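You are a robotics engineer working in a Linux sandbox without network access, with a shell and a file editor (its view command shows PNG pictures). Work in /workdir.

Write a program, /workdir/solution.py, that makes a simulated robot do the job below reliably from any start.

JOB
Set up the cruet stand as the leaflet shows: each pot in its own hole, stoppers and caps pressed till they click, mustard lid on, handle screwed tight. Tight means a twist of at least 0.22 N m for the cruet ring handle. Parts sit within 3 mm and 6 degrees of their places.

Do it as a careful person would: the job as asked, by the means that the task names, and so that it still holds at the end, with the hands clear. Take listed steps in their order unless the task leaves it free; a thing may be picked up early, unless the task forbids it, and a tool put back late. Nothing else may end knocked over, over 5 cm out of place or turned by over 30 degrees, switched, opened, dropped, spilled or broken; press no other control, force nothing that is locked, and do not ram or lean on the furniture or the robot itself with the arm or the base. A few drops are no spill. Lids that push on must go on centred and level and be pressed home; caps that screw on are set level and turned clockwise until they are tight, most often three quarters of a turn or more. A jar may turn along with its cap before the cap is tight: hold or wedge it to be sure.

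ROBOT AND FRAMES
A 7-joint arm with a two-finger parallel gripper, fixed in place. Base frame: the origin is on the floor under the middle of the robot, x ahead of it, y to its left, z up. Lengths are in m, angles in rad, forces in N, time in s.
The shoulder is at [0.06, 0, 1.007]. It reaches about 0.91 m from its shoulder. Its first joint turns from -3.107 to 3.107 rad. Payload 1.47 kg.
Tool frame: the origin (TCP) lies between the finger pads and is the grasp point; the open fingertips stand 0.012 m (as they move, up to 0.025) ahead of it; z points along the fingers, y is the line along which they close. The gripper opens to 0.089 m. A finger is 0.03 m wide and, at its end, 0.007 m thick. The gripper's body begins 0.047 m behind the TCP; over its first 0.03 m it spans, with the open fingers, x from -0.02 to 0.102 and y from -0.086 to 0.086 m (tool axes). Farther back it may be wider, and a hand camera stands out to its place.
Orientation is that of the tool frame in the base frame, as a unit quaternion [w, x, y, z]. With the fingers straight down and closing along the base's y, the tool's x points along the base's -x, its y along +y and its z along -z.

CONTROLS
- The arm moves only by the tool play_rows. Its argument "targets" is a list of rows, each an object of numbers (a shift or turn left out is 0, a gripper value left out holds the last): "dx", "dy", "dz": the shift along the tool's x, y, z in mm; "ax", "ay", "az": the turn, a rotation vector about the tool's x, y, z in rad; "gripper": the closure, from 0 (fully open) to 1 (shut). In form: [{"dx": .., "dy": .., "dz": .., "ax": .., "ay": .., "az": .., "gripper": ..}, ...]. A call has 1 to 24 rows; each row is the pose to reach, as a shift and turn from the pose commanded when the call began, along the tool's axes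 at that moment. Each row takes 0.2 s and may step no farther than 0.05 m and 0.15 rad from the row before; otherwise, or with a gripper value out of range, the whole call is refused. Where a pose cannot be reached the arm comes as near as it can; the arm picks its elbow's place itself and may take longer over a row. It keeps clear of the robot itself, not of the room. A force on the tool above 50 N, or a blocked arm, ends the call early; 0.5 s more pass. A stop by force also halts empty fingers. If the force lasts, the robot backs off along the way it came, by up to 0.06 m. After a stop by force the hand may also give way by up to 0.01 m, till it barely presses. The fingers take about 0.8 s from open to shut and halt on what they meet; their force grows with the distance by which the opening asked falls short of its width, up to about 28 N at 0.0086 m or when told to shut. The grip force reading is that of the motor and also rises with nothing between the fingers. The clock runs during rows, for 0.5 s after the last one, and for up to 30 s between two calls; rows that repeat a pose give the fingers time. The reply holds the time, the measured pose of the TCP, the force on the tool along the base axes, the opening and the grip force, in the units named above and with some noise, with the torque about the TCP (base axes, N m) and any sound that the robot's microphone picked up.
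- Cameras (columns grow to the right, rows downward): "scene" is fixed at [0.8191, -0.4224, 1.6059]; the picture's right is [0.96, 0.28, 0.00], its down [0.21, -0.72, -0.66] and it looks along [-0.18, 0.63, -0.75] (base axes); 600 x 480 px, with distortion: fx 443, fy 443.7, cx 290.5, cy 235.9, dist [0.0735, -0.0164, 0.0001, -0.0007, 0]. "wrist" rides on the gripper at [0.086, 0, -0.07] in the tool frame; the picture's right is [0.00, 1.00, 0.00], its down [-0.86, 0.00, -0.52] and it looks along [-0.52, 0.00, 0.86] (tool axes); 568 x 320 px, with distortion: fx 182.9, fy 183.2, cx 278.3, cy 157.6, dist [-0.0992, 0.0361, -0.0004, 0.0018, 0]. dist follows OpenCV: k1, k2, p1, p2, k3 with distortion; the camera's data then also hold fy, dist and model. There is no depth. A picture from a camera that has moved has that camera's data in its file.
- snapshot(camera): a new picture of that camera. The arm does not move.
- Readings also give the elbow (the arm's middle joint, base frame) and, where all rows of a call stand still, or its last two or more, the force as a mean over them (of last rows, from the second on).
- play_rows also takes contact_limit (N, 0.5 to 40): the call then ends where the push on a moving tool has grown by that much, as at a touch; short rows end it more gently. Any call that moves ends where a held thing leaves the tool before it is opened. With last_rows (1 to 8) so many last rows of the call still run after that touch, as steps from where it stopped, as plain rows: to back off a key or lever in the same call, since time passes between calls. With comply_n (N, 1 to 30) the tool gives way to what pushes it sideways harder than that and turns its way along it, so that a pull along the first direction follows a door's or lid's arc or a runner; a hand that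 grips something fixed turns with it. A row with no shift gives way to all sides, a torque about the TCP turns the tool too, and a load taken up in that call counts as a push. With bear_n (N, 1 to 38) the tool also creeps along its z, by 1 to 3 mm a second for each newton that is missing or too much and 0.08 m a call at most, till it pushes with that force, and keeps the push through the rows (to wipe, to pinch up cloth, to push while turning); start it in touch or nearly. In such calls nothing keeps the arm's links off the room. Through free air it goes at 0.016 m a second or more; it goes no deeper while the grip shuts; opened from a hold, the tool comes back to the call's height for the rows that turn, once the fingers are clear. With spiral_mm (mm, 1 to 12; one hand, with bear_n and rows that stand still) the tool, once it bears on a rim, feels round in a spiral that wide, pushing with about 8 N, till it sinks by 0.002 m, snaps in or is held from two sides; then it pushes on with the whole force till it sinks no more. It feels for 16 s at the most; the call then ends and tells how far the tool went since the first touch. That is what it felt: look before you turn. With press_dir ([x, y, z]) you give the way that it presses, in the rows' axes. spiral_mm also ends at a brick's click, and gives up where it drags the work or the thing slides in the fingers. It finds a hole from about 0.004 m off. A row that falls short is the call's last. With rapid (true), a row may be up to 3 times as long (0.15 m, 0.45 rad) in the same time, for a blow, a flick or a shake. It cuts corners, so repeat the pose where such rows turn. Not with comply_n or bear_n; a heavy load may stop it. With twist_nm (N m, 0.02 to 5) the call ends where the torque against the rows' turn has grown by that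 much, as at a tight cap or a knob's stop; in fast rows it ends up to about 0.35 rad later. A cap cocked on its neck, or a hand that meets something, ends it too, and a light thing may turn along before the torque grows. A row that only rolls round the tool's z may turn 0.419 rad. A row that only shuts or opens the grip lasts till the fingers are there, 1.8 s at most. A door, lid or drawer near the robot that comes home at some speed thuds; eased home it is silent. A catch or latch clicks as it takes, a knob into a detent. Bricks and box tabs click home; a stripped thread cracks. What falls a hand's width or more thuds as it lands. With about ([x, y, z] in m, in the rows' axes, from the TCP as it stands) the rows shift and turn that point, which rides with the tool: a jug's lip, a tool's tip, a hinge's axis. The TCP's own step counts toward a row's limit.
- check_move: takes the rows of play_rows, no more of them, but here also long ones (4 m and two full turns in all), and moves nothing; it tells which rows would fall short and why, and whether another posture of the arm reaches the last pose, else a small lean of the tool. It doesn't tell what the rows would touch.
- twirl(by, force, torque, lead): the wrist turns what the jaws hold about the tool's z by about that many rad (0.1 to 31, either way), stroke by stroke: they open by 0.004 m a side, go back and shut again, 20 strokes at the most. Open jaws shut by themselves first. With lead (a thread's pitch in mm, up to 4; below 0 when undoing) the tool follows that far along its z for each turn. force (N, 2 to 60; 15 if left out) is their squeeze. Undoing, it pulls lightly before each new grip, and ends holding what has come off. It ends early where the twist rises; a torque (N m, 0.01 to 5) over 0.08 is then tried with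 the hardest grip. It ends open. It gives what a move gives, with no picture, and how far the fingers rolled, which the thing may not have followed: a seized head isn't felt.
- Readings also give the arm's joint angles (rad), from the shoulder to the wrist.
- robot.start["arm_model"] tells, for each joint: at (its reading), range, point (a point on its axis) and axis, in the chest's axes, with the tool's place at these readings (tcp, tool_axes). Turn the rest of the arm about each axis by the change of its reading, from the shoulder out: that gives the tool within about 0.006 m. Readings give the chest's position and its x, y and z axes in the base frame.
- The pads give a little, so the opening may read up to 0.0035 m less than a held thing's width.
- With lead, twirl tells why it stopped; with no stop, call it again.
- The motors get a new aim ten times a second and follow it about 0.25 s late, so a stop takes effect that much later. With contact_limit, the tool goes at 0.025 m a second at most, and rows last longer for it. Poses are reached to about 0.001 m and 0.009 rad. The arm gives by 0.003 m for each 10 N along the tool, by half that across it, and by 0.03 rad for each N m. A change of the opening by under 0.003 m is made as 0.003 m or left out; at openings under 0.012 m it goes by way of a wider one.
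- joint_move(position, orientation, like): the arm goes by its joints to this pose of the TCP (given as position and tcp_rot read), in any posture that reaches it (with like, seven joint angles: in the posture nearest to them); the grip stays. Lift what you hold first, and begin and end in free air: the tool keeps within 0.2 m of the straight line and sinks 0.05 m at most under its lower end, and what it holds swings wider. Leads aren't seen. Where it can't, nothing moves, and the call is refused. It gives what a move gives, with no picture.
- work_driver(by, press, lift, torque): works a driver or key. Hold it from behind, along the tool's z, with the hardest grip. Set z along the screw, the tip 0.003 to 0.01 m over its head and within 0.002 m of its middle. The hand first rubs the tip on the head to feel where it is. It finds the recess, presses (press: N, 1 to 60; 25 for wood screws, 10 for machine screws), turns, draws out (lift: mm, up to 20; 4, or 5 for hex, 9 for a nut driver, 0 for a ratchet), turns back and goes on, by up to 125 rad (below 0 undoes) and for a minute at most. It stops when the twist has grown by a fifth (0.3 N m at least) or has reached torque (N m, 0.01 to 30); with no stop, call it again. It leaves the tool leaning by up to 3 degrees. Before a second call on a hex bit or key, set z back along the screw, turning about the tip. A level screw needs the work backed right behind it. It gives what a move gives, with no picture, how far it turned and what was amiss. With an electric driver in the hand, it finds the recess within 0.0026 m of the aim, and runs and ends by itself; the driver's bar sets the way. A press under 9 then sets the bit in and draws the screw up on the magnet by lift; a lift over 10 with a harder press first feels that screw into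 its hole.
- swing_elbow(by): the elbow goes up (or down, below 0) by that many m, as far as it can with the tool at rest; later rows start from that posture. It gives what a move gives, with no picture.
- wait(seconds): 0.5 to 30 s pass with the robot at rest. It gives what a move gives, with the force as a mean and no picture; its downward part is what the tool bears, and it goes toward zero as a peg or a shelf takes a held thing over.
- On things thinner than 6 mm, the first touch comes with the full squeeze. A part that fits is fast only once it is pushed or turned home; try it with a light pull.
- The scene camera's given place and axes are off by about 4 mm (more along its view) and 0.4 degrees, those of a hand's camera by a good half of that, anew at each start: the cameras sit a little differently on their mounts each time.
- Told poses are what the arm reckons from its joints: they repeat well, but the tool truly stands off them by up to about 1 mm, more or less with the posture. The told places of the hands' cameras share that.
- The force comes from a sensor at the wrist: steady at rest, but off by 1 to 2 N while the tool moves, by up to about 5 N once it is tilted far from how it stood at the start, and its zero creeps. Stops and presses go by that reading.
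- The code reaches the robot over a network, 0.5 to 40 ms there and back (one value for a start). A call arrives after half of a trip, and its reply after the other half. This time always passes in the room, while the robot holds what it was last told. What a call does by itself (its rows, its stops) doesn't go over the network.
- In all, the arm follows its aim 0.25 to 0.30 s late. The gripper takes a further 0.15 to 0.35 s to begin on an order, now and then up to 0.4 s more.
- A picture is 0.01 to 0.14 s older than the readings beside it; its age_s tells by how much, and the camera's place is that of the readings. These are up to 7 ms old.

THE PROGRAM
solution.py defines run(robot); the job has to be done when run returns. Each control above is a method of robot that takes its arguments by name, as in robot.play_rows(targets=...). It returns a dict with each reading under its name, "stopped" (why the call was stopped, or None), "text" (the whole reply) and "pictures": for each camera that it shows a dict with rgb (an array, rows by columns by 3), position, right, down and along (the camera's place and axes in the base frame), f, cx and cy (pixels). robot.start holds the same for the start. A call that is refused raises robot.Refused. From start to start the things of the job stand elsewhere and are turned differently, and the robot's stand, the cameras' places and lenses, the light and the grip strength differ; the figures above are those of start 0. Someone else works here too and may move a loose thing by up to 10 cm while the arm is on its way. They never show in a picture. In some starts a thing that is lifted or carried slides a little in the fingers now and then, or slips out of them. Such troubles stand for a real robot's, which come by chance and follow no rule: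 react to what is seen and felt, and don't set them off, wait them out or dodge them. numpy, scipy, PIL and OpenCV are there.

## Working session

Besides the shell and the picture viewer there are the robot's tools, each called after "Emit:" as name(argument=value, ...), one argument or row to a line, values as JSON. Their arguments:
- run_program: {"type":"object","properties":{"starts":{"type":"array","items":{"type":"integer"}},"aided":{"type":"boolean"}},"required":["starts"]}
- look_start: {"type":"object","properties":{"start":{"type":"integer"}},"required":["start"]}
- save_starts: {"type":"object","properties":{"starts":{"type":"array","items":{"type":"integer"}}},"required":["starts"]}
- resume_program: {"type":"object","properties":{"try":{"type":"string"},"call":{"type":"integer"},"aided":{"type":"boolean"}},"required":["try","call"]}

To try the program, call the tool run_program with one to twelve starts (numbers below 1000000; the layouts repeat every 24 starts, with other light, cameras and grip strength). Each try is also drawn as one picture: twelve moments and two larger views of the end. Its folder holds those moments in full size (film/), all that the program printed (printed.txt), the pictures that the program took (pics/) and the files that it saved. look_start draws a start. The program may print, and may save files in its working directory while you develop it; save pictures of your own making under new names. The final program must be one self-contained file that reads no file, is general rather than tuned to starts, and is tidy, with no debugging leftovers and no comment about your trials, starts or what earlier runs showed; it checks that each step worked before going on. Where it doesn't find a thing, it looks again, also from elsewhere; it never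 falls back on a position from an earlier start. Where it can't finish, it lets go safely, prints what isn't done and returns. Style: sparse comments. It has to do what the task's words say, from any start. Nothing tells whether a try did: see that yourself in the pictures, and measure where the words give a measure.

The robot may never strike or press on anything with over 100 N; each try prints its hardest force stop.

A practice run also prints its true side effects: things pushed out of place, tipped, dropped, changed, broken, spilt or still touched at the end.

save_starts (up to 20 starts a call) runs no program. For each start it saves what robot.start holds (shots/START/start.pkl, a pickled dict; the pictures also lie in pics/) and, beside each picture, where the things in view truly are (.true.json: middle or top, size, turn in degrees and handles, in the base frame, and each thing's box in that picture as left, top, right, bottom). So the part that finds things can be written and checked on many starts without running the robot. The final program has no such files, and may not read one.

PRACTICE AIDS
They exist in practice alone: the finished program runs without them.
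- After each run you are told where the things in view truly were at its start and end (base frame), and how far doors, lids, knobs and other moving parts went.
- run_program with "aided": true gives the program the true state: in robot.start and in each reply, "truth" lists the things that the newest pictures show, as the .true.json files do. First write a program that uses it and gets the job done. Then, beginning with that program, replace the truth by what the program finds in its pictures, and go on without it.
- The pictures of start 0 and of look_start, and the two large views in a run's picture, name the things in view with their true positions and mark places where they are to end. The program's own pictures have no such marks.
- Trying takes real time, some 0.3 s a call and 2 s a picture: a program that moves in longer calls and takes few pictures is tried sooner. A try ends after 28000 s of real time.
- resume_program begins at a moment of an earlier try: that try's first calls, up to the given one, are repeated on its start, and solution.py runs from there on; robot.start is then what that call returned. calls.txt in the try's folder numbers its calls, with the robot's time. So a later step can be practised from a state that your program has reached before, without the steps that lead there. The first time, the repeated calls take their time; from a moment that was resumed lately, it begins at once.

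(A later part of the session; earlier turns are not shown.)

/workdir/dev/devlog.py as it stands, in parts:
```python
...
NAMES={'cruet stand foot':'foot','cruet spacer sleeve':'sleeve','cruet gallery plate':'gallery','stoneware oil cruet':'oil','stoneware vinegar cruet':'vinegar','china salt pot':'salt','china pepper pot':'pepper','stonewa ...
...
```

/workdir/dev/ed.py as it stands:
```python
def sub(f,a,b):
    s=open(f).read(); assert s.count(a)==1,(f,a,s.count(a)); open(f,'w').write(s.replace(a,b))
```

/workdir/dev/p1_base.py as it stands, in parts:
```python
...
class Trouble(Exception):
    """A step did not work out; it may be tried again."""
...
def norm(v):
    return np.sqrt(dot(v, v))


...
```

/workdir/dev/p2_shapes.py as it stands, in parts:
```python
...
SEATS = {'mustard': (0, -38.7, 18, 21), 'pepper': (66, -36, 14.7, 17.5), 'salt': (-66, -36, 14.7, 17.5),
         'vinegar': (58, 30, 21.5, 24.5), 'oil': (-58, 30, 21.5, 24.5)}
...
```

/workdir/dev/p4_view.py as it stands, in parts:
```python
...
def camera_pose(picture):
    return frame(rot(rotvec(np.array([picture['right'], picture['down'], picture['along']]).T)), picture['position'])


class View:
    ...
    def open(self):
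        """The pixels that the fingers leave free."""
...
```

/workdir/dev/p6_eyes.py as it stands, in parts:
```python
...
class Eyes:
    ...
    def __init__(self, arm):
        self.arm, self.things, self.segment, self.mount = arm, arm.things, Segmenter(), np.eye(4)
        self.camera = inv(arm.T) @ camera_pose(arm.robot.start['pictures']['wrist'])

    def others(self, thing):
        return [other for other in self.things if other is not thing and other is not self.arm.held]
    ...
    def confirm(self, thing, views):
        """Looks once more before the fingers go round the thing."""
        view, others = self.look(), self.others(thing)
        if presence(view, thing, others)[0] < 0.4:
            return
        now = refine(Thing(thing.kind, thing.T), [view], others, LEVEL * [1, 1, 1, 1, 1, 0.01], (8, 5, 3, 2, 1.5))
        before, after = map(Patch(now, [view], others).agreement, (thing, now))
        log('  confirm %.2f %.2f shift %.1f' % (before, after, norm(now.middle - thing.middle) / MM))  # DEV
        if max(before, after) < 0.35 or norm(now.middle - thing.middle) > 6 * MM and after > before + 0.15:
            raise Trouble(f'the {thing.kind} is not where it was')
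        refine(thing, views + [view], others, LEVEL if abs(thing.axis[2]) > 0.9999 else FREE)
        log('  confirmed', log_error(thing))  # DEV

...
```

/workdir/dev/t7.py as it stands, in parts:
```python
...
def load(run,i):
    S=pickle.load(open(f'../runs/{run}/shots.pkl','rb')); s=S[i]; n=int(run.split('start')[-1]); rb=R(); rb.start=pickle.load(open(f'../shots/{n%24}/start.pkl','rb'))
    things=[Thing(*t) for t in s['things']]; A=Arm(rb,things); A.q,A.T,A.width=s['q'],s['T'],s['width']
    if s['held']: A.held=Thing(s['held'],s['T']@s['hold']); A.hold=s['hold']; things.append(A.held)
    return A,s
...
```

View /tmp/m.png

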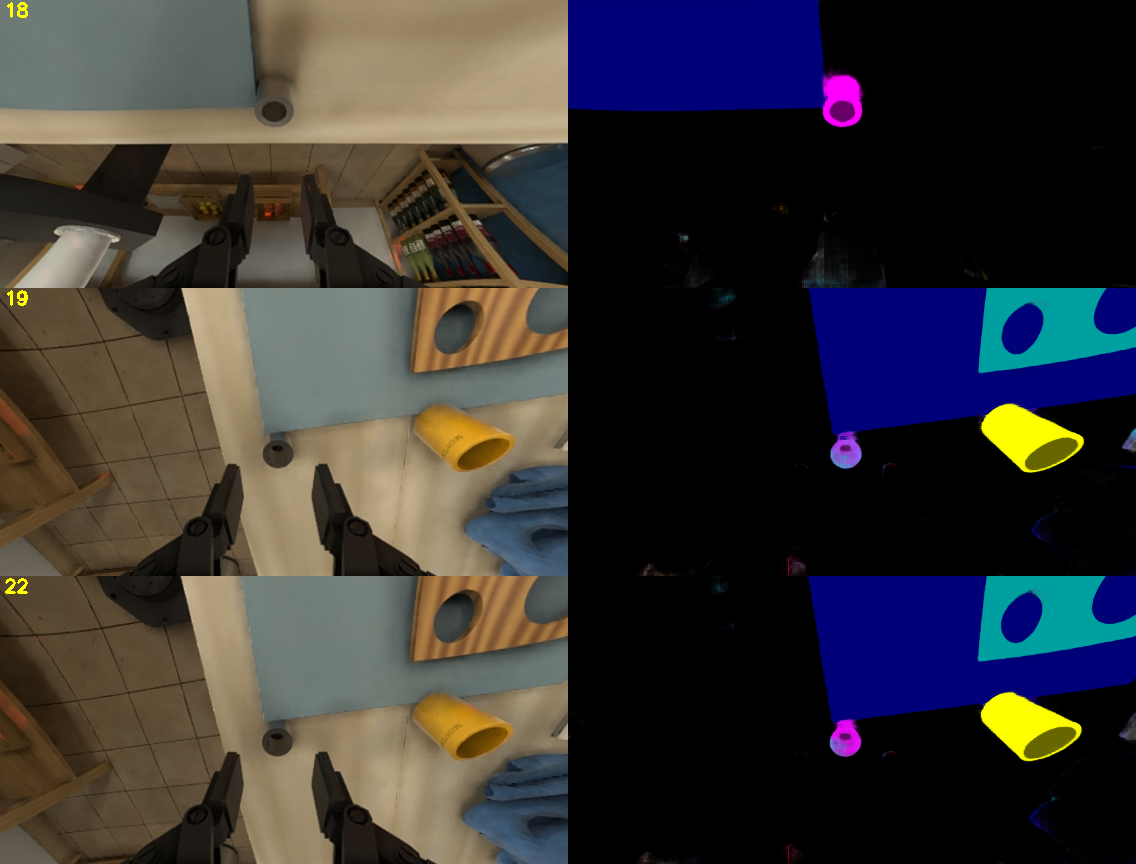

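```bash
cd /workdir/dev; export OPENBLAS_NUM_THREADS=1; python3 - <<'E'
from ed import sub
sub('p6_eyes.py',"""            raise Trouble(f'the {thing.kind} is not where it was')
""","""            if norm(thing.middle - self.doubted) < 3 * MM:  # closer looks have since found it there again
                return
            self.doubted = thing.middle
            raise Trouble(f'the {thing.kind} is not where it was')
""")
sub('p6_eyes.py',"""        self.camera = inv(arm.T) @ camera_pose(arm.robot.start['pictures']['wrist'])
""","""        self.camera = inv(arm.T) @ camera_pose(arm.robot.start['pictures']['wrist'])
        self.doubted = np.zeros(3)  # where a thing last seemed to be missing
""")
E
cat train.py; df -h /workdir | tail -1; du -sh ../data ../runs
```

```text
import os,sys
os.environ['OPENBLAS_NUM_THREADS']='1'; os.environ['OMP_NUM_THREADS']='1'
import numpy as np,cv2,glob,pickle,time,multiprocessing as mp
from scipy.linalg.blas import sgemm
cv2.setNumThreads(0)
NC=15; CH=(32,48,64,80); F=np.float32
def shapes():
    L=[(3,3,12,CH[0]),(3,3,CH[0],CH[0])]
    for a,b in zip(CH,CH[1:]): L+=[(4*a,b),(3,3,b,b),(3,3,b,b)]
    for a,b in list(zip(CH,CH[1:]))[::-1]: L+=[(b,4*a),(3,3,a,a)]
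    return L+[(3,3,CH[0],CH[0]),(CH[0],4*(NC+1))]
def views(flat):
    out=[];i=0
    for s in shapes():
        n=int(np.prod(s)); out.append((flat[i:i+n].reshape(s),flat[i+n:i+n+s[-1]])); i+=n+s[-1]
    return out
NP=sum(int(np.prod(s))+s[-1] for s in shapes())
def fold(x):
    n,h,w,c=x.shape; return x.reshape(n,h//2,2,w//2,2,c).transpose(0,1,3,2,4,5).reshape(n,h//2,w//2,4*c)
def unfold(x):
    n,h,w,c=x.shape; return x.reshape(n,h,w,2,2,c//4).transpose(0,1,3,2,4,5).reshape(n,2*h,2*w,c//4)
def padflat(x):
    n,h,w,c=x.shape; m=w+2; P=np.zeros((n*(h+1)*(w+1)+2*m,c),F); P[m:-m].reshape(n,h+1,w+1,c)[:,:h,:w]=x; return P
def shiftconv(P,W,shape,flip=False):
    n,h,w,_=shape; m=w+2; M=len(P)-2*m; out=np.empty((M,W.shape[2 if flip else 3]),F)
    for k in range(9):
        i,j=divmod(k,3); o=((i-1)*(w+1)+j-1)*(-1 if flip else 1)+m
        sgemm(1.0,W[i,j].T,P[o:o+M].T,beta=float(k>0),c=out.T,overwrite_c=1,trans_a=flip)
    return out.reshape(n,h+1,w+1,-1)[:,:h,:w]
class Tape:
    def __init__(s,W,G): s.W,s.G,s.i,s.saved=W,G,0,[]
    def conv(s,x):
        w,b=s.W[s.i]; s.i+=1; P=padflat(x); y=shiftconv(P,w,x.shape)+b; np.maximum(y,0,out=y); s.saved.append((P,y)); return y
    def mix(s,x):
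        w,b=s.W[s.i]; s.i+=1; s.saved.append(x); y=x.reshape(-1,x.shape[-1])@w; y+=b; return y.reshape(x.shape[:3]+(-1,))
    def bconv(s,g,need=True):
        s.i-=1; w,b=s.W[s.i]; gw,gb=s.G[s.i]; P,y=s.saved.pop(); D=padflat(g*(y>0)); wd=g.shape[2]; m=wd+2; M=len(P)-2*m; d=D[m:-m]
        gb+=np.ones(M,F)@d
        for k in range(9):
            i,j=divmod(k,3); o=(i-1)*(wd+1)+j-1+m; gw[i,j]+=P[o:o+M].T@d
        if need: return shiftconv(D,w,g.shape,True)
    def bmix(s,g):
        s.i-=1; w,b=s.W[s.i]; gw,gb=s.G[s.i]; x=s.saved.pop(); d=g.reshape(-1,g.shape[-1]); gw+=x.reshape(len(d),-1).T@d; gb+=np.ones(len(d),F)@d
        return (d@w.T).reshape(x.shape)
def step(W,G,x,lab,wt):
    """lab: (n,h/2,w/2,4,9) sub-pixel ids, wt: (n,h/2,w/2,4)"""
    t=Tape(W,G); x=t.conv(t.conv(fold(x))); sk=[]
    for _ in range(3): sk.append(x); x=t.mix(fold(x)); x=x+t.conv(t.conv(x))
    while sk: x=unfold(t.mix(x))+sk.pop(); x=x+t.conv(x)
    y=t.mix(t.conv(x)); shp=y.shape; y=np.ascontiguousarray(y.reshape(-1,NC+1).T); lab=lab.reshape(-1,9); wt=wt.ravel(); N=len(wt)
    z=y[:NC]; z-=z.max(0); np.maximum(z,-40,out=z); np.exp(z,out=z); z/=z.sum(0); y[NC]=0.5+0.5*np.tanh(y[NC]/2)
    ar=np.arange(N); c=np.minimum(lab[:,4]&31,NC-1); loss=float(wt@-np.log(z[c,ar]+1e-7))
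    mixed=np.nonzero((lab!=lab[:,4:5]).any(1)&(wt>0))[0]; pure=np.ones(N,F); pure[mixed]=0
    z[c,ar]-=pure; y[NC]-=pure*(lab[:,4]>=32)
    for k in range(9): l=lab[mixed,k]; z[l&31,mixed]-=1/9; y[NC,mixed]-=(l>=32)/9
    sq=float((y[:,mixed]**2).sum()); y*=wt; y[np.abs(y)<1e-9]=0
    g=t.bconv(t.bmix(np.ascontiguousarray(y.T).reshape(shp)))
    for _ in range(3): g=g+t.bconv(g); sk.append(g); g=t.bmix(fold(g))
    for _ in range(3): g=g+t.bconv(t.bconv(g)); g=unfold(t.bmix(g))+sk.pop()
    t.bconv(t.bconv(g),False)
    return np.array([loss,wt.sum(),sq,len(mixed)])
PICK=np.array([0,.3,.3,1.2,1.2,1.5,1,1.2,1.2,1.2,1.6,.9,.9,1.6,1.8])
BAL=np.array([0,.3,.3,1,1,2.2,1,1.6,1,1.3,1.4,.8,.8,1.7,1.5])
def index(files):
    try: C=pickle.load(open('/workdir/nets/index.pkl','rb'))
    except OSError: C={}
    for f in files:
        key=(f,os.path.getmtime(f))
        if key not in C: ids=cv2.imread(f[:-4]+'.lab.png',0)[1::3,1::3]; C[key]=np.bincount(np.where(ids==255,0,ids&31).ravel(),minlength=NC)
    pickle.dump(C,open('/workdir/nets/index.pkl','wb')); N=np.array([C[f,os.path.getmtime(f)] for f in files]); P=np.minimum(N,2500)**.8*(N>40)
    return P/P.sum(0)
class D: stamp=None
def reload():
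    stamp=os.path.getmtime('/workdir/nets/set.pkl')
    if stamp!=D.stamp: D.stamp=stamp; D.files,D.index,D.hard,D.hardp=pickle.load(open('/workdir/nets/set.pkl','rb'))
def prepare():
    files=sorted(f for f in glob.glob('/workdir/data/*.png') if not f.endswith('.lab.png') and os.path.exists(f[:-4]+'.lab.png')); P=index(files)
    P*=np.array([1+1.5*(int(f.split('/')[-1][:3]) in LYING) for f in files])[:,None]; P/=P.sum(0)
    H=pickle.load(open('/workdir/nets/hard.pkl','rb')); p=np.array([min(h[3],300)**.8*(2 if h[4]>4 else 1)*(.3 if max(h[4],h[5])<5 else 1) for h in H])
    pickle.dump((files,np.cumsum(P,0),[h[:3] for h in H],np.cumsum(p)/p.sum()),open('/workdir/nets/set.tmp','wb')); os.replace('/workdir/nets/set.tmp','/workdir/nets/set.pkl'); print(len(files),'pictures',len(H),'hard')
LYING=(26,30,31)
SPRITES=pickle.load(open('/workdir/nets/sprites.pkl','rb')); SP=np.array([3,1,1.2,1,1.2,2.5,.6,.6,2,1.2])
def paste(rng,x,l):
    N=len(x); c=5+rng.choice(10,p=SP/SP.sum()); s,sl=SPRITES[c][rng.integers(len(SPRITES[c]))]; ids=l[1::3,1::3]
    v,u=np.nonzero(((ids&31)==3)|((ids&31)==4) if rng.random()<.7 else ids!=255)
    if not len(v): return
    k=rng.integers(len(v)); sc=np.exp(rng.uniform(-.3,.15)); a=rng.uniform(0,6.3); M=sc*np.array([[np.cos(a),-np.sin(a)],[np.sin(a),np.cos(a)]])@np.diag([rng.choice([-1,1]),1]); o=np.array([u[k],v[k]])-M@(np.array(s.shape[1::-1])/2)
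    s=cv2.warpAffine(s.astype(F),np.c_[M,o],(N,N),flags=cv2.INTER_CUBIC); sl=cv2.warpAffine(sl,np.c_[M,3*o+1-M@[1,1]],(3*N,3*N),flags=cv2.INTER_NEAREST)
    front=ids==255
    if rng.random()<.4: front=front|((ids&31)>4)
    al=np.clip(s[...,3]/255,0,1); free=np.clip(1-cv2.GaussianBlur(front.astype(F),(0,0),.6),0,1); al*=free; fg=np.maximum(s[...,:3],0)*free[...,None]*F(np.exp(rng.normal(-.05,.13)))
    if al.sum()<30: return
    under=(x*al[...,None]).sum((0,1))/al.sum()+1; g=np.tanh((np.mgrid[:N,:N].T-[u[k],v[k]])@rng.normal(0,.12,2))[...,None]*.5+.5
    fg*=((under/under.mean())**(g*rng.uniform(0,.9 if c in(5,10,14) else .15))).astype(F)
    d=rng.normal(0,2,2); sh=cv2.GaussianBlur(cv2.warpAffine(al,np.c_[np.eye(2),d],(N,N)),(0,0),rng.uniform(1,4))
    x*=((1-sh*free*F(rng.uniform(.1,.7)))*(1-al))[...,None]; x+=fg
    w=(sl>0)&~np.repeat(np.repeat(front,3,0),3,1); l[w]=sl[w]
def crops(rng,CROP,per=4,show=False):
    h=(CROP-1)/2
    while True:
        focus=rng.choice(NC,p=BAL/BAL.sum()); f=D.files[np.searchsorted(D.index[:,focus],rng.random()*.999999)]; hard=rng.random()<.5
        pasted=not hard and rng.random()<.5
        if pasted and rng.random()<.8: focus=rng.choice([3,4,4]); f=D.files[np.searchsorted(D.index[:,focus],rng.random()*.999999)]
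        if hard: f,hu,hv=D.hard[np.searchsorted(D.hardp,rng.random()*.999999)]
        im=cv2.imread(f); big=cv2.imread(f[:-4]+'.lab.png',0); ids=big[1::3,1::3]; H,Wd=ids.shape
        cls=np.where(ids==255,0,ids&31).astype(np.uint8); cnt=np.bincount(cls.ravel(),minlength=NC); pr=PICK*np.minimum(1,cnt/150)*(1+(cnt>900)*.6)+1e-6; pr[focus]+=1.5*pr.sum()
        for j in range(2 if hard else per):
            if hard and j==0: cu,cv=hu+rng.uniform(-25,25),hv+rng.uniform(-25,25)
            elif rng.random()<.8 and pr.max()>.01:
                v,u=np.nonzero(cls==rng.choice(NC,p=pr/pr.sum()))
                if not len(v): continue
                k=rng.integers(len(v)); cu,cv=u[k]+rng.uniform(-22,22),v[k]+rng.uniform(-22,22)
            else: cu,cv=rng.uniform(0,Wd),rng.uniform(0,H)
            if rng.random()<.35:
                sc=np.exp(rng.uniform(-.5,.25)); a=rng.uniform(0,6.3); M=sc*np.array([[np.cos(a),-np.sin(a)],[np.sin(a),np.cos(a)]]); o=np.array([cu,cv])-M@[h,h]
                x=cv2.warpAffine(im,np.c_[M,o],(CROP,CROP),flags=cv2.INTER_CUBIC|cv2.WARP_INVERSE_MAP,borderMode=cv2.BORDER_REFLECT)
                l=cv2.warpAffine(big,np.c_[M,3*o+1-M@[1,1]],(3*CROP,3*CROP),flags=cv2.INTER_NEAREST|cv2.WARP_INVERSE_MAP,borderValue=255)
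            else:
                u0,v0=int(np.clip(cu-h,0,Wd-CROP)),int(np.clip(cv-h,0,H-CROP)); x=im[v0:v0+CROP,u0:u0+CROP]; l=big[3*v0:3*(v0+CROP),3*u0:3*(u0+CROP)]
                if rng.random()<.5: x,l=x[:,::-1],l[:,::-1]
                if rng.random()<.6: k=rng.integers(4); x,l=np.rot90(x,k),np.rot90(l,k)
            x=np.ascontiguousarray(x).astype(F); l=l.copy()
            for _ in range(rng.integers(1,3+CROP//100) if pasted else 0): paste(rng,x,l)
            if show and pasted: yield x,l
            if show: continue
            if rng.random()<.35: x=cv2.GaussianBlur(x,(0,0),rng.uniform(.3,.9))
            elif rng.random()<.15: x=np.maximum(x+(x-cv2.GaussianBlur(x,(0,0),1))*rng.uniform(0,.8),0)
            sat=np.exp(rng.normal(0,.12)); M=np.diag(np.exp(rng.normal(0,.05,3)+rng.normal(0,.035)*np.array([1,0,-1])+rng.normal(0,.17)))@(sat*np.eye(3)+(1-sat)/3)
            x=np.maximum(cv2.transform(x,M),0)
            if rng.random()<.25: x*=np.exp(cv2.resize((rng.normal(0,.15,(3,3,1))+rng.normal(0,.06,(3,3,1))*[1,0,-.7]).astype(F),(CROP,CROP),interpolation=cv2.INTER_CUBIC))
            x=128*(x/128)**F(np.exp(rng.normal(0,.09)))
            if rng.random()<.5: x+=rng.standard_normal((CROP,CROP,3 if rng.random()<.5 else 1),F)*F(rng.uniform(0,4))
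            x=np.sqrt(np.clip(x,0,255))/3-F(3.3)
            c=np.ascontiguousarray(l[1::3,1::3]); ign=cv2.dilate(l,np.ones((3,3),np.uint8))[1::3,1::3]==255
            p=np.where((c==255)|((c&31)<3),0,c).astype(np.uint8); k=np.ones((5,5),np.uint8); near=cv2.dilate(p,k)!=cv2.erode(p,k)
            wt=np.where(ign,0,np.where(near,4,np.where((p&31)>4,2,1))).astype(F)
            yield x,fold(l.reshape(CROP,3,CROP,3).transpose(0,2,1,3).reshape(1,CROP,CROP,9))[0],fold(wt[None,...,None])[0]
def work(me,nw,flat,grads,bar,steps,lr0,out):
    rng=np.random.default_rng(int(time.time())+me); reload(); srcs=[crops(rng,96),crops(rng,144)]; bufs=[[next(s) for _ in range(n)] for s,n in zip(srcs,(200,80))]
    W=views(flat); G=views(grads[me]); m=np.zeros(NP,F); v=np.zeros(NP,F); m2=np.zeros(NP,F); st=0; t0=time.time(); decay=np.zeros(NP,F)
    for w,b in views(decay): w[:]=0.03
    for it in range(1,steps+1):
        grads[me]=0
        if it%200==0: reload()
        for j in range(8//nw):
            B=[]; big=int(j%4==3); src,buf=srcs[big],bufs[big]
            for _ in range(2-big): k=rng.integers(len(buf)); B.append(buf[k]); buf[k]=next(src)
            st=st+step(W,G,*map(np.stack,zip(*B)))
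        bar.wait(); g=grads.sum(0)/F(16*96*96); bar.wait()
        n=np.sqrt(g@g); ref=n if it==1 else .98*ref+.02*min(n,3*ref); g*=F(min(1,2*ref/n))
        m+=F(.1)*(g-m); v+=F(.01)*(g*g-v); lr=lr0*min(1,it/200)*min(1,(1.005-it/steps)/.6)
        upd=(m/F(1-.9**it))/(np.sqrt(v/F(1-.99**it))+F(1e-8)); m2+=F(.05)*(g-m2)
        for (u,_),(n_,_) in list(zip(views(upd),views(F(.95)*m2+F(.05)*g)))[:-1]:
            X=n_.reshape(-1,n_.shape[-1]); tr=X.shape[0]>X.shape[1]; X=X.T if tr else X; X=X/(np.linalg.norm(X)+F(1e-12))
            for _ in range(5): A=X@X.T; X=F(3.4445)*X+(F(-4.775)*A+F(2.0315)*(A@A))@X
            u[:]=((X.T if tr else X)*F(.25*np.sqrt(X.shape[1]))).reshape(u.shape)
        flat-=F(lr)*(upd+decay*flat)
        if me==0 and (it%1000==0 or it==steps):
            print(it,'loss %.4f edge %.4f'%(st[0]/st[1],st[2]/st[3]),'%.0fs'%(time.time()-t0),flush=True); st=0
            pickle.dump([(w.copy(),b.copy()) for w,b in W],open(out+'.tmp','wb')); os.replace(out+'.tmp',out)
if __name__=='__main__' and len(sys.argv)==1: prepare()
elif __name__=='__main__':
    out,steps,lr0,nw=sys.argv[1],int(sys.argv[2]),float(sys.argv[3]),int(sys.argv[4]); rng=np.random.default_rng(0)
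    flat=np.zeros(NP,F)
    for k,(w,b) in enumerate(views(flat)): w[:]=rng.normal(0,np.sqrt((1.3 if w.ndim==4 else .6)/np.prod(w.shape[:-1])),w.shape)
    if len(sys.argv)>5:
        for k,((w,b),(w0,b0)) in enumerate(zip(views(flat),pickle.load(open(sys.argv[5],'rb')))):
            gi,go=(4 if k in(2,5,8) else 1),(4 if k in(11,13,15) else 1); sh=lambda a:a.reshape(-1,gi,a.shape[-2]//gi,go,a.shape[-1]//go); A,A0=sh(w),sh(w0)
            A*=.5; A[...,:A0.shape[-1]]=0; A[:,:,:A0.shape[2],:,:A0.shape[-1]]=A0; b.reshape(go,-1)[:,:A0.shape[-1]]=b0.reshape(go,-1)
    print(NP,'params',flush=True)
    grads=np.frombuffer(mp.RawArray('f',nw*NP),F).reshape(nw,NP); bar=mp.Barrier(nw)
    P=[mp.Process(target=work,args=(i,nw,flat,grads,bar,steps,lr0,out)) for i in range(nw)]
    [p.start() for p in P]; [p.join() for p in P]
/dev/vda        252G   26G   56G  32% /
3.5G	../data
17G	../runs
```

```bash
cd /workdir/dev; export OPENBLAS_NUM_THREADS=1; cat > chain.sh <<'E'
#!/bin/bash
export OPENBLAS_NUM_THREADS=1; cd /workdir/dev
pkill -STOP -f 'train.py ../nets/n11'
python3 mk3.py ../nets/n10.pkl 1 ../runs/032_start{384,385,386,387,388,389} ../runs/031_start{372,373,374,375,376,377} > /tmp/l1.txt 2>&1 &
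python3 mk3.py ../nets/n10.pkl 1 ../runs/032_start{390,391,392,393,394,395} ../runs/031_start{378,379,380,381,382,383} > /tmp/l2.txt 2>&1
wait
python3 mine.py ../nets/n10.pkl > /tmp/mine.txt 2>&1
python3 train.py > /tmp/set.txt 2>&1
pkill -CONT -f 'train.py ../nets/n11'
E
nohup ./chain.sh >/dev/null 2>&1 &
cat mk3.py | head -70; cat mine.py
```

```text
# labels for full runs: mk3.py NET MODE RUN...   (MODE 0: priors only for held parts, 1: refit them by the net)
from label import *
from p5_fit import *
from mk2 import oriented,useful
import glob,sys,time,shutil,os
net=Segmenter(pickle.load(open(sys.argv[1],'rb'))); MODE=int(sys.argv[2]); BIG=('rack','rails','leaflet')
def build(S):
    inst=[]
    for i,s in enumerate(S):
        s['heldrec']=None; recs=[(NAMES[t['name']],t) for t in s['truth'] if t['name'] in NAMES]
        if s['held']:
            c=[t for k,t in recs if k==s['held']]; m=Thing(s['held'],s['T']@s['hold']).middle
            if c and min(norm(m-t['centre']) for t in c)<.03: s['heldrec']=min(c,key=lambda t:norm(m-t['centre']))
        for k,t in recs:
            if t is s['heldrec']: continue
            for e in inst[::-1]:
                if e['k']==k and np.abs(np.subtract(e['t']['centre'],t['centre'])).max()<(.0011 if k in BIG else .0005) and abs(e['t']['tilt']-t['tilt'])<2 and (k in TURNED or abs((e['t']['yaw']-t['yaw']+180)%360-180)<(1.5 if k in BIG else .5)): e['seen'].append(i); break
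            else: inst.append(dict(k=k,t=t,seen=[i]))
    for e in inst:
        t=e['t']; e['th'],e['ok']=truth_thing(e['k'],t); e['T0']=e['th'].T; e['idx']=[]
    for i,s in enumerate(S):
        s['here'],s['maybe']=[],[]
        for k in {e['k'] for e in inst}:
            n=(2 if k in('cap','stopper') else 1)-(s['held']==k); C=[e for e in inst if e['k']==k]; gap=lambda e:min(abs(j-i) for j in e['seen'])
            far=lambda e,L:all(norm(np.subtract(e['t']['centre'],o['t']['centre']))>.012 for o in L)
            here=[e for e in C if i in e['seen']]
            for e in sorted(C,key=gap):
                if len(here)>=n or not far(e,here): continue
                same=[j for o in C if not far(o,[e]) for j in o['seen']]; a,b=min(same),max(same)
                rivals=[o for o in C if far(o,[e]+here) and any((b<j if i>b else j<a) for j in o['seen'])]
                if a<=i<=b or (not rivals or k in BIG) and not any(S[j]['held']==k for j in range(min(i,b),max(i,a))): here.append(e)
            if len(here)<n:
                for side in(-1,1):
                    L=sorted([e for e in C if far(e,here) and any((j-i)*side>0 for j in e['seen'])],key=lambda e:min(abs(j-i) for j in e['seen'] if (j-i)*side>0))
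                    s['maybe']+=L[:n-len(here)]
            s['here']+=here
            for e in here: e['idx'].append(i)
    return inst
def ghost(th): return (Thing('blob',frame(p=th.middle)),KINDS[th.kind].bound+.003) if KINDS[th.kind].bound<.1 else (th,.006)
for r in sys.argv[3:]:
    S=pickle.load(open(r+'/shots.pkl','rb')); name=r.split('/')[-1]; t0=time.time(); mount=S[-1]['mount'].copy()
    V=[View(s,net(s['rgb'][:ROWS]),s['T'],s['width'],mount) for s in S]; I=build(S)
    for v in V if os.environ.get('POOL') else ():
        for fam in (('mustard','lid'),('salt','pepper','cap','sleeve','handle')):
            m=np.minimum(sum(v.maps[k].astype(int) for k in fam),255).astype(np.uint8); v.maps.update({k:m for k in fam})
    for s,v in zip(S,V): v.carried=[Thing(s['held'],s['T']@s['hold'])] if s['held'] else []
    oth=lambda e:[o['th'] for o in S[e['seen'][len(e['seen'])//2]]['here'] if o['k']!=e['k']]
    def edges(e,n=8):
        lee=([4e-4,4e-4,2e-4,.002,.002,.006] if e['k']!='leaflet' else [1e-3]*3+[.01]*3) if e['ok'] and e['k']!='handle' else [4e-4]*3+([.03]*3 if 3<e['t']['tilt']<88 else [.01]*3)
        E=Edges(e['th'],useful(e['th'],V,e['seen'],n*(2 if e['k'] in('foot','gallery') else 1)),oth(e),np.array(lee),most=60); E.anchor=e['T0']; return E
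    def some(L): return [E for E in (edges(e) for e in L if useful(e['th'],V,e['seen'],1)) if len(E.own)]
    for sc in ((6,4,3),(2,1.5,1.2)): fit(some([e for e in I if e['ok'] and e['k']!='leaflet' and len(e['seen'])>4]),sc,mount)
    msg=[]
    for e in I:
        if not e['ok']:
            k=e['th'].kind; views=useful(e['th'],V,e['seen'],8); H=oriented(k,e['t'])
            if e['t']['tilt']<=2 and k!='gallery': e['th']=truth_thing(k,dict(e['t'],tilt=0))[0]; e['T0']=e['th'].T; e['ok']=True; continue
            if not H or not views: msg.append(f'NONE {k}'); continue
            P=Patch(H[0],views,oth(e),40); sc=np.array([P.agreement(h) for h in H]); b=H[sc.argmax()]
            e['th']=b; e['T0']=b.T; e['ok']=sc.max()>.45 or e['t']['tilt']>85 and len(H)<3; msg.append('%s/%d %.2f'%(k,e['t']['tilt'],sc.max()))
    Es=some([e for e in I if e['ok'] and (MODE or len(e['seen'])>4)])
    for j in range(0,len(Es),20): fit(Es[j:j+20],(3,2,1.5,1.2))
    med=np.median(np.abs(np.concatenate([E.miss for E in Es]))); holds=[]
    for i,(s,v) in enumerate(zip(S,V)):
        v.told=v.T; v.mount=np.eye(4); ths=[e['th'] for e in s['here'] if e['ok']]
        Es=[E for E in (Edges(Thing(t.kind,t.T),[v],[o for o in ths if o is not t],np.full(6,1e-6),most=40) for t in ths if t.kind!='leaflet' and v.project(t.skin(12))[1].any()) if len(E.own)]
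        if Es: fit(Es,(3,2,1.5,1.2),v.mount,slack=[5e-4]*3+[.0015]*3)
        s['tool']=v.T@inv(mount)@inv(camera_pose(s))@s['T']; s['cam']=v.T
        if s['heldrec']:
            p=apply(inv(s['tool']),np.array(s['heldrec']['centre'])); h=Thing(s['held'],s['hold'])
# mine.py NET [GLOB]: where the net is wrong -> nets/hard.pkl
import os,sys
os.environ['OPENBLAS_NUM_THREADS']='1'
from p4_view import *
import glob,multiprocessing as mp
cv2.setNumThreads(0)
net=Segmenter(pickle.load(open(sys.argv[1],'rb')))
def one(f):
    im=cv2.imread(f); ids=cv2.imread(f[:-4]+'.lab.png',0)[1::3,1::3]; m=net(im)
    S=np.stack([m[c] for c in CLASSES[:-1]]).astype(np.int16); S=np.concatenate([255-S.sum(0,keepdims=True),S]); pred=S.argmax(0).astype(np.uint8)
    lab=np.where(ids==255,255,ids&31).astype(np.uint8); k=np.ones((3,3),np.uint8); inner=(cv2.dilate(lab,k)==cv2.erode(lab,k))&(lab!=255)
    C=np.bincount(lab[inner].astype(int)*15+pred[inner],minlength=225).reshape(15,15)
    bad=inner&(pred!=lab)&((pred>2)|(lab>2)); n,cc,st,cen=cv2.connectedComponentsWithStats(bad.astype(np.uint8)); out=[]
    for i in range(1,n):
        if st[i,4]>=12:
            w=cc==i; out.append((f,*cen[i],st[i,4],np.bincount(lab[w]).argmax(),np.bincount(pred[w]).argmax()))
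    return C,out
if __name__=='__main__':
    files=sorted(f for f in glob.glob('/workdir/data/'+(sys.argv[2] if len(sys.argv)>2 else '*')+'.png') if not f.endswith('.lab.png') and os.path.exists(f[:-4]+'.lab.png'))
    with mp.Pool(2) as P: R=P.map(one,files,20)
    C=sum(r[0] for r in R); H=[h for r in R for h in r[1]]; pickle.dump(H,open('/workdir/nets/hard.pkl' if len(sys.argv)<3 else '/tmp/hard.pkl','wb')); N=('bg',)+CLASSES[:-1]
    print(len(files),'pictures',len(H),'blobs')
    for i in range(3,15):
        print('%8s recall %.3f prec %.3f'%(N[i],C[i,i]/C[i].sum(),C[i,i]/C[:,i].sum()),'| taken for',*['%s %.3f'%(N[j],C[i,j]/C[i].sum()) for j in np.argsort(-C[i])[1:4]],'| false',*['%s %.3f'%(N[j],C[j,i]/C[:,i].sum()) for j in np.argsort(-C[:,i])[1:3]])
```

```bash
cd /workdir/dev; export OPENBLAS_NUM_THREADS=1; cat > chk.py <<'E'
# chk.py RUN...: gallery turn against the foot over time, and the pots' offsets at the end
import sys,pickle,numpy as np
from devlog import NAMES
from p2_shapes import SEATS
for r in sys.argv[1:]:
    S=pickle.load(open(f'../runs/{r}/shots.pkl','rb')); last={}; tr=[]
    for i,s in enumerate(S):
        now={NAMES[t['name']]:t for t in s['truth'] if t['name'] in NAMES}; last.update(now)
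        if 'foot' in now and 'gallery' in now and abs(now['gallery']['centre'][2]-.805)<.002 and np.abs(np.subtract(now['gallery']['centre'],now['foot']['centre']))[:2].max()<.004:
            d=round((now['gallery']['yaw']-now['foot']['yaw']+180)%360-180,1); n=sum(p for k,T,p in s['things'])
            if not tr or tr[-1][1]!=d: tr.append((n,d))
    if not tr: continue
    f=last['foot']; a=np.radians(f['yaw']); R=np.array([[np.cos(a),np.sin(a)],[-np.sin(a),np.cos(a)]]); out=[]
    for k in SEATS:
        p=R@np.subtract(last[k]['centre'],f['centre'])[:2]*1e3; out.append('%s %.1f'%(k[:3],np.hypot(*(p-SEATS[k][:2]))))
    print(r,' '.join('%d:%g'%t for t in tr)[:70],'|',*out)
E
python3 chk.py $(cd ../runs; ls -d 032_* 029_*); python3 - <<'E'
import pickle
S=pickle.load(open('/workdir/runs/032_start393/shots.pkl','rb')); print([t for t in S[-1]['truth'] if 'foot' in t['name'] or 'gallery p' in t['name'] or 'salt' in t['name']])
E
grep -h "=====\|off seat" ../runs/0{29,30,31,32}_*/log.txt | awk '/=====/{if(k!="")c[k" "l]++; k=$3;next}{l=$(NF-1)" "$NF} END{for(x in c)print x,c[x]}' | sort
```

```text
029_start338 2:0 10:-1 13:-2 | mus 0.6 pep 1.3 sal 1.4 vin 1.0 oil 2.4
029_start339 2:0 3:-2 10:-1 13:-2 | mus 2.2 pep 3.4 sal 2.6 vin 2.0 oil 2.1
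029_start340 2:0 13:-1 | mus 1.3 pep 0.4 sal 0.5 vin 0.3 oil 1.5
029_start341 2:0 4:-1 5:0 6:-1 8:0 | mus 1.7 pep 1.5 sal 0.2 vin 1.2 oil 0.3
029_start342 2:0 4:1 | mus 1.7 pep 2.0 sal 2.4 vin 1.1 oil 0.3
029_start344 2:0 13:-1 | mus 1.5 pep 0.9 sal 0.8 vin 1.9 oil 1.1
029_start345 2:-1 3:0 9:1 13:0 | mus 0.4 pep 0.9 sal 0.6 vin 0.7 oil 0.3
029_start347 2:0 3:2 4:1 6:2 | mus 2.4 pep 2.5 sal 1.8 vin 3.3 oil 1.4
029_start349 2:1 3:0 | mus 1.1 pep 1.2 sal 0.5 vin 0.9 oil 1.2
029_start355 2:0 5:1 13:0 | mus 0.3 pep 1.0 sal 1.0 vin 1.5 oil 1.9
029_start356 2:0 3:1 13:0 | mus 1.5 pep 1.4 sal 1.4 vin 0.5 oil 0.1
032_start385 2:0 4:1 6:0 | mus 0.7 pep 0.4 sal 1.2 vin 1.1 oil 1.1
032_start386 2:0 4:-1 5:0 8:1 9:0 10:1 11:0 12:1 | mus 1.2 pep 0.3 sal 1.8 vin 0.9 oil 1.3
032_start387 2:0 7:-1 | mus 1.3 pep 2.7 sal 0.7 vin 0.9 oil 0.8
032_start388 2:1 8:0 13:-1 | mus 0.4 pep 1.0 sal 0.6 vin 1.0 oil 0.7
032_start389 2:0 3:-1 4:-2 5:-1 9:-2 10:-1 12:0 13:-1 13:0 | mus 0.2 pep 1.1 sal 0.6 vin 1.4 oil 0.5
032_start390 2:0 3:1 4:0 5:1 | mus 0.7 pep 0.8 sal 2.4 vin 2.0 oil 1.2
032_start391 2:0 9:-2 10:-1 11:-2 12:-1 13:-2 | mus 0.7 pep 1.8 sal 1.3 vin 2.4 oil 1.1
032_start392 2:0 4:-1 5:0 6:-1 8:0 | mus 0.4 pep 0.9 sal 0.4 vin 1.3 oil 1.0
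032_start393 2:0 4:-3 5:-2 9:-3 10:-2 11:-3 | mus 1.6 pep 3.5 sal 2.9 vin 3.6 oil 2.5
032_start394 2:0 4:-1 | mus 1.1 pep 2.5 sal 1.2 vin 2.0 oil 0.9
032_start395 2:0 4:-1 8:0 9:-1 10:0 | mus 0.5 pep 0.7 sal 1.3 vin 0.5 oil 0.4
[{'name': 'cruet stand foot', 'centre': [0.536, 0.376, 0.789], 'size': [0.2, 0.14, 0.098], 'yaw': -41.0, 'tilt': 0, 'foot_top_z': [0.74, 0.838]}, {'name': 'cruet gallery plate', 'centre': [0.535, 0.375, 0.805], 'size': [0.188, 0.129, 0.03], 'yaw': -44.0, 'tilt': 0, 'foot_top_z': [0.79, 0.82]}, {'name': 'china salt pot', 'centre': [0.462, 0.395, 0.794], 'size': [0.033, 0.033, 0.064], 'yaw': -148.0, 'tilt': 0, 'foot_top_z': [0.762, 0.826]}]
cap False False 8
cap False True 86
gallery False False 46
handle False False 7
handle True True 36
lid True False 45
mustard False False 48
oil False False 45
pepper False False 45
salt False False 45
sleeve False False 52
stopper False True 75
stopper True True 3
vinegar False False 45
```

```bash
cd /workdir/dev; awk '/========= the mustard/{f=1} /========= the salt/{f=0} f' ../runs/032_start393/log.txt | grep -v "joint_move\|in hand\|confirm" | cut -c1-200; grep "^mount" ../runs/032_start393/log.txt; grep "calibrated foot" ../runs/032_*/log.txt | cut -c1-140
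```

```text
========= the mustard on the gallery
    . 103 picture #28
    . 105 picture #29
  examine mustard 0.96 lead 0.37 [0.96 0.95] ERR [-1.  -0.3 -0. ] tilt 19/19
  off seat [ 302.09  -297.634  -18.001] tilt 19 False False
  plan mustard direct 2.2 best 2.2 
  grasp lean 30 tilt 16 hold [-29.     -0.     59.326] opening 60 away [-0.  -0.1  1. ] j7 0.3
    . 107 171.4 play_rows {'n': 1, 'to': [0.324]} [0.8135, 0.0318, 0.8682] [0.3, -0.3, 0.2] 0.0595
    . 108 picture #30
    . 109 172.4 play_rows {'n': 1, 'to': [-5.8, -0.4, 23.0, -0.008, 0.006, -0.004]} [0.8138, 0.0361, 0.8444] [0.4, -0.7, -0.5] 0.0595
    . 110 174.4 play_rows {'contact_limit': 5, 'n': 7, 'to': [-7.3, -0.3, 32.8, 0.001, -0.006, 0.0]} [0.8159, 0.0406, 0.8121] [0.0, 0.3, 0.1] 0.0595
    . 111 175.2 play_rows {'contact_limit': 5, 'n': 1, 'to': [-0.8, -0.1, 2.8, -0.001, 0.002, -0.002]} [0.8155, 0.0416, 0.8088] [0.1, -0.2, 0.6] 0.0595
    . 112 175.9 play_rows {'contact_limit': 5, 'n': 1, 'to': [0.6, 0.2, -0.4, -0.001, 0.002, -0.002]} [0.8167, 0.0413, 0.8094] [0.4, -0.2, 0.1] 0.0595
    . 113 176.6 play_rows {'contact_limit': 5, 'n': 1, 'to': [-0.8, 0.3, -0.1, 0.006, -0.003, 0.003]} [0.8159, 0.0409, 0.8097] [0.3, -0.4, 0.4] 0.0595
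    . 114 178.4 play_rows {'n': 1, 'to': [1.0]} [0.8159, 0.0411, 0.8098] [0.3, -0.3, 0.3] 0.0396
  hold [-29.029   0.     59.916] lean 29.9
    . 115 179.9 play_rows {'n': 5, 'to': [11.0, -7.4, -48.2, 0.0, 0.0, 0.0]} [0.8154, 0.041, 0.8587] [0.7, -0.6, -0.8] 0.0396
    . 116 picture #31
  insert lean 31 tilt 31 hold [-29.273  -0.126  59.75 ] opening 61 away [ 0. -0.  1.] j7 -0.7
    . 120 picture #32
  stand gallery 0.97 0.97 shift 0.3 ERR [-0.9 -0.2 -0. ] tilt 0/0 yaw -0.2
    . 121 185.9 play_rows {'contact_limit': 6, 'n': 2, 'to': [-16.3, -0.1, 27.5, 0.003, 0.003, -0.0]} [0.5051, 0.342, 0.8701] [0.3, -0.2, -0.4] 0.0396
    . 122 186.6 play_rows {'contact_limit': 6, 'n': 1, 'to': [0.3, 0.4, 0.5, -0.004, -0.003, -0.001]} [0.5061, 0.3426, 0.8706] [0.1, -0.4, -0.3] 0.0396
    . 123 187.3 play_rows {'contact_limit': 6, 'n': 1, 'to': [-1.0, 0.0, 0.4, -0.004, -0.003, -0.001]} [0.5051, 0.3419, 0.8691] [0.5, -0.3, -0.3] 0.0396
    . 124 picture #33
  stand gallery 0.96 0.96 shift 0.2 ERR [-0.8 -0.4 -0. ] tilt 0/0 yaw -0.2
    . 125 188.3 play_rows {'contact_limit': 6, 'n': 1, 'to': [-1.7, 0.4, 4.1, 0.003, -0.004, 0.002]} [0.5063, 0.3419, 0.8649] [0.3, 0.2, -0.3] 0.0396
    . 126 189.0 play_rows {'contact_limit': 6, 'n': 1, 'to': [-0.2, -0.5, 0.1, 0.002, -0.007, 0.003]} [0.5061, 0.3429, 0.8645] [0.3, -0.1, -0.2] 0.0396
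    . 127 189.7 play_rows {'contact_limit': 6, 'n': 1, 'to': [-0.6, 0.3, -0.6, -0.001, 0.003, -0.0]} [0.5055, 0.3412, 0.8651] [-0.1, -0.4, -0.8] 0.0396
  hold [-28.509  -0.146  59.463] lean 30.3
    . 128 193.3 play_rows {'contact_limit': 5, 'comply_n': 2.5, 'n': 14, 'to': [-19.8, 0.1, 34.0, 0.0, 0.0, -0.0]} [0.5061, 0.3422, 0.828] [0.5, 0.0, 0.9] 0.0396 stopped in row 14: the force on the to
  lowered 5 0 left [0.259 0.098 0.288] [0.6 0.4 1.7]
    . 129 194.6 play_rows {'n': 1, 'to': [0.318]} [0.5061, 0.3422, 0.828] [0.5, -0.3, 0.2] 0.0608
    . 130 196.1 play_rows {'n': 5, 'to': [30.2, -0.0, -51.9, 0.0, 0.0, -0.0]} [0.5057, 0.3417, 0.8882] [-0.1, 0.3, 0.0] 0.0608
    . 132 picture #34
    . 135 picture #35
  examine mustard 0.98 lead 0.44 [0.95 0.96] ERR [-1.  -0.1  0.3] tilt 0/0
  stand gallery 0.96 0.96 shift 0.6 ERR [-0.4  0.4 -0. ] tilt 0/0 yaw -0.2
  off seat [-0.731 -0.161  0.317] tilt 0 False False
========= the pepper on the gallery
    . 138 picture #36
    . 141 picture #37
  examine pepper 0.93 lead 0.25 [0.93 0.88] ERR [-0.9 -1.1 -0.6] tilt 0/0
  off seat [-266.999  173.259  -14.562] tilt 0 False False
  plan pepper direct 0.9 best 0.9 
  grasp lean 0 tilt 0 hold [-0.     0.    62.586] opening 53 away [0. 0. 1.] j7 -0.7
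    . 142 219.0 play_rows {'n': 1, 'to': [0.403]} [0.2926, 0.4881, 0.8503] [0.0, 0.1, 0.6] 0.0528
    . 144 picture #38
    . 145 224.3 play_rows {'n': 1, 'to': [0.1, -0.2, 24.8, -0.003, -0.0, -0.003]} [0.2931, 0.4776, 0.8456] [0.2, 0.5, 0.4] 0.0528
    . 146 226.3 play_rows {'contact_limit': 5, 'n': 7, 'to': [0.3, 0.2, 33.7, -0.003, -0.0, -0.003]} [0.2933, 0.4787, 0.8118] [0.4, 0.1, 0.6] 0.0528
    . 147 227.0 play_rows {'contact_limit': 5, 'n': 1, 'to': [-0.7, -0.3, 1.9, 0.007, -0.001, 0.005]} [0.2937, 0.4774, 0.8097] [0.3, 0.2, 0.2] 0.0528
    . 148 227.7 play_rows {'contact_limit': 5, 'n': 1, 'to': [0.6, -0.4, -0.1, -0.003, -0.0, -0.003]} [0.2926, 0.4774, 0.8101] [0.5, 0.4, 0.5] 0.0528
    . 149 228.4 play_rows {'contact_limit': 5, 'n': 1, 'to': [0.4, 0.7, 0.2, -0.003, -0.0, 0.005]} [0.2929, 0.479, 0.81] [0.1, 0.4, 0.3] 0.0528
    . 150 229.8 play_rows {'n': 1, 'to': [1.0]} [0.2929, 0.4789, 0.8101] [0.1, 0.3, 0.2] 0.0328
  hold [-1.15   0.    62.833] lean 0.1
    . 151 231.3 play_rows {'n': 5, 'to': [0.1, 0.3, -50.0, 0.0, 0.0, -0.0]} [0.2931, 0.4781, 0.8593] [0.1, 0.1, -0.2] 0.0328
    . 152 picture #39
  insert lean 1 tilt 1 hold [-1.301 -0.061 62.39 ] opening 54 away [ 0. -0.  1.] j7 -2.9
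    . 155 picture #40
  stand gallery 0.94 0.94 shift 0.8 ERR [-0.9 -0.2 -0. ] tilt 0/0 yaw -0.2
    . 156 237.7 play_rows {'contact_limit': 6, 'n': 2, 'to': [0.5, -0.3, 31.7, -0.001, 0.002, -0.001]} [0.5596, 0.3038, 0.8668] [0.3, 0.4, -0.2] 0.0328
    . 157 238.4 play_rows {'contact_limit': 6, 'n': 1, 'to': [0.5, 0.2, -0.2, -0.001, 0.002, -0.001]} [0.5585, 0.3035, 0.867] [0.1, 0.5, -0.6] 0.0328
    . 158 239.1 play_rows {'contact_limit': 6, 'n': 1, 'to': [-0.7, 0.2, 0.0, -0.001, 0.002, -0.001]} [0.5589, 0.3048, 0.8666] [0.2, 0.3, 0.1] 0.0328
    . 159 picture #41
  stand gallery 0.94 0.94 shift 0.3 ERR [-0.8  0.  -0. ] tilt 0/0 yaw -0.2
    . 160 240.0 play_rows {'contact_limit': 6, 'n': 1, 'to': [-0.2, -0.7, 4.7, -0.001, -0.007, -0.001]} [0.5596, 0.3038, 0.8625] [0.1, 0.3, -0.2] 0.0328
    . 161 240.7 play_rows {'contact_limit': 6, 'n': 1, 'to': [0.3, 0.5, 0.6, -0.001, -0.005, 0.007]} [0.5589, 0.3044, 0.8621] [0.5, 0.4, -0.6] 0.0328
    . 162 241.5 play_rows {'contact_limit': 6, 'n': 1, 'to': [-0.2, -0.3, 0.2, -0.0, 0.003, -0.001]} [0.5596, 0.3036, 0.8617] [0.6, 0.3, -0.5] 0.0328
  hold [-1.37  -0.104 62.852] lean 0.8
    . 163 244.6 play_rows {'contact_limit': 5, 'comply_n': 2.5, 'n': 13, 'to': [-0.4, 0.0, 38.8, 0.0, -0.0, -0.0]} [0.5593, 0.304, 0.8245] [0.3, -1.2, 2.6] 0.0328
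  lowered 5 0 left [ 0.102 -0.149 -0.356] [-0.3 -1.5  3.1]
    . 164 245.3 play_rows {'n': 1, 'to': [-0.1, -0.1, -1.1, 0.0, -0.0, -0.0]} [0.5594, 0.304, 0.8245] [0.3, 0.0, 1.0] 0.0328
    . 165 246.4 play_rows {'n': 1, 'to': [0.394]} [0.5594, 0.304, 0.8245] [0.4, 0.1, 0.1] 0.0536
    . 166 247.9 play_rows {'n': 5, 'to': [1.0, 0.4, -60.0, 0.0, 0.0, 0.0]} [0.5594, 0.3041, 0.8839] [0.2, 0.2, 0.2] 0.0536
    . 168 picture #42
    . 170 picture #43
  examine pepper 0.96 lead 0.29 [0.93 0.92] ERR [-1.  -0.6  0.1] tilt 0/0
  stand gallery 0.94 0.95 shift 1.5 ERR [-1.2 -0.9 -0. ] tilt 0/0 yaw 2.1
  off seat [-1.54  -0.572  0.149] tilt 0 False False
mount [ 2.069 -1.36   0.844] [-6.223 -2.431 -2.287]
../runs/032_start384/log.txt:   calibrated foot [0.589 0.216 0.789] ERR [-0.4  0.1  0. ] tilt 0/0 yaw -0.3
../runs/032_start385/log.txt:   calibrated foot [0.472 0.249 0.789] ERR [ 0.3  0.9 -0. ] tilt 0/0 yaw 0.4
../runs/032_start386/log.txt:   calibrated foot [0.477 0.311 0.789] ERR [ 0.6 -0.2 -0. ] tilt 0/0 yaw 0.1
../runs/032_start387/log.txt:   calibrated foot [0.402 0.318 0.789] ERR [-0.6 -0.2 -0. ] tilt 0/0 yaw -0.1
../runs/032_start388/log.txt:   calibrated foot [0.483 0.332 0.789] ERR [-0.4 -0.3 -0. ] tilt 0/0 yaw 0.1
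../runs/032_start389/log.txt:   calibrated foot [0.504 0.336 0.789] ERR [-1.4 -0.7 -0. ] tilt 0/0 yaw -0.2
../runs/032_start390/log.txt:   calibrated foot [0.58  0.226 0.789] ERR [ 0.1 -0.2  0. ] tilt 0/0 yaw -0.0
../runs/032_start391/log.txt:   calibrated foot [0.552 0.488 0.789] ERR [ 0.2 -0.1 -0. ] tilt 0/0 yaw -0.1
../runs/032_start392/log.txt:   calibrated foot [0.472 0.363 0.789] ERR [ 0.3 -0.6 -0. ] tilt 0/0 yaw -0.3
../runs/032_start393/log.txt:   calibrated foot [0.535 0.375 0.789] ERR [-1.3 -0.7 -0. ] tilt 0/0 yaw -0.2
../runs/032_start394/log.txt:   calibrated foot [0.628 0.332 0.789] ERR [0.3 1.8 0. ] tilt 0/0 yaw -0.0
../runs/032_start395/log.txt:   calibrated foot [0.488 0.385 0.789] ERR [ 0.1 -0.   0. ] tilt 0/0 yaw -0.3
```

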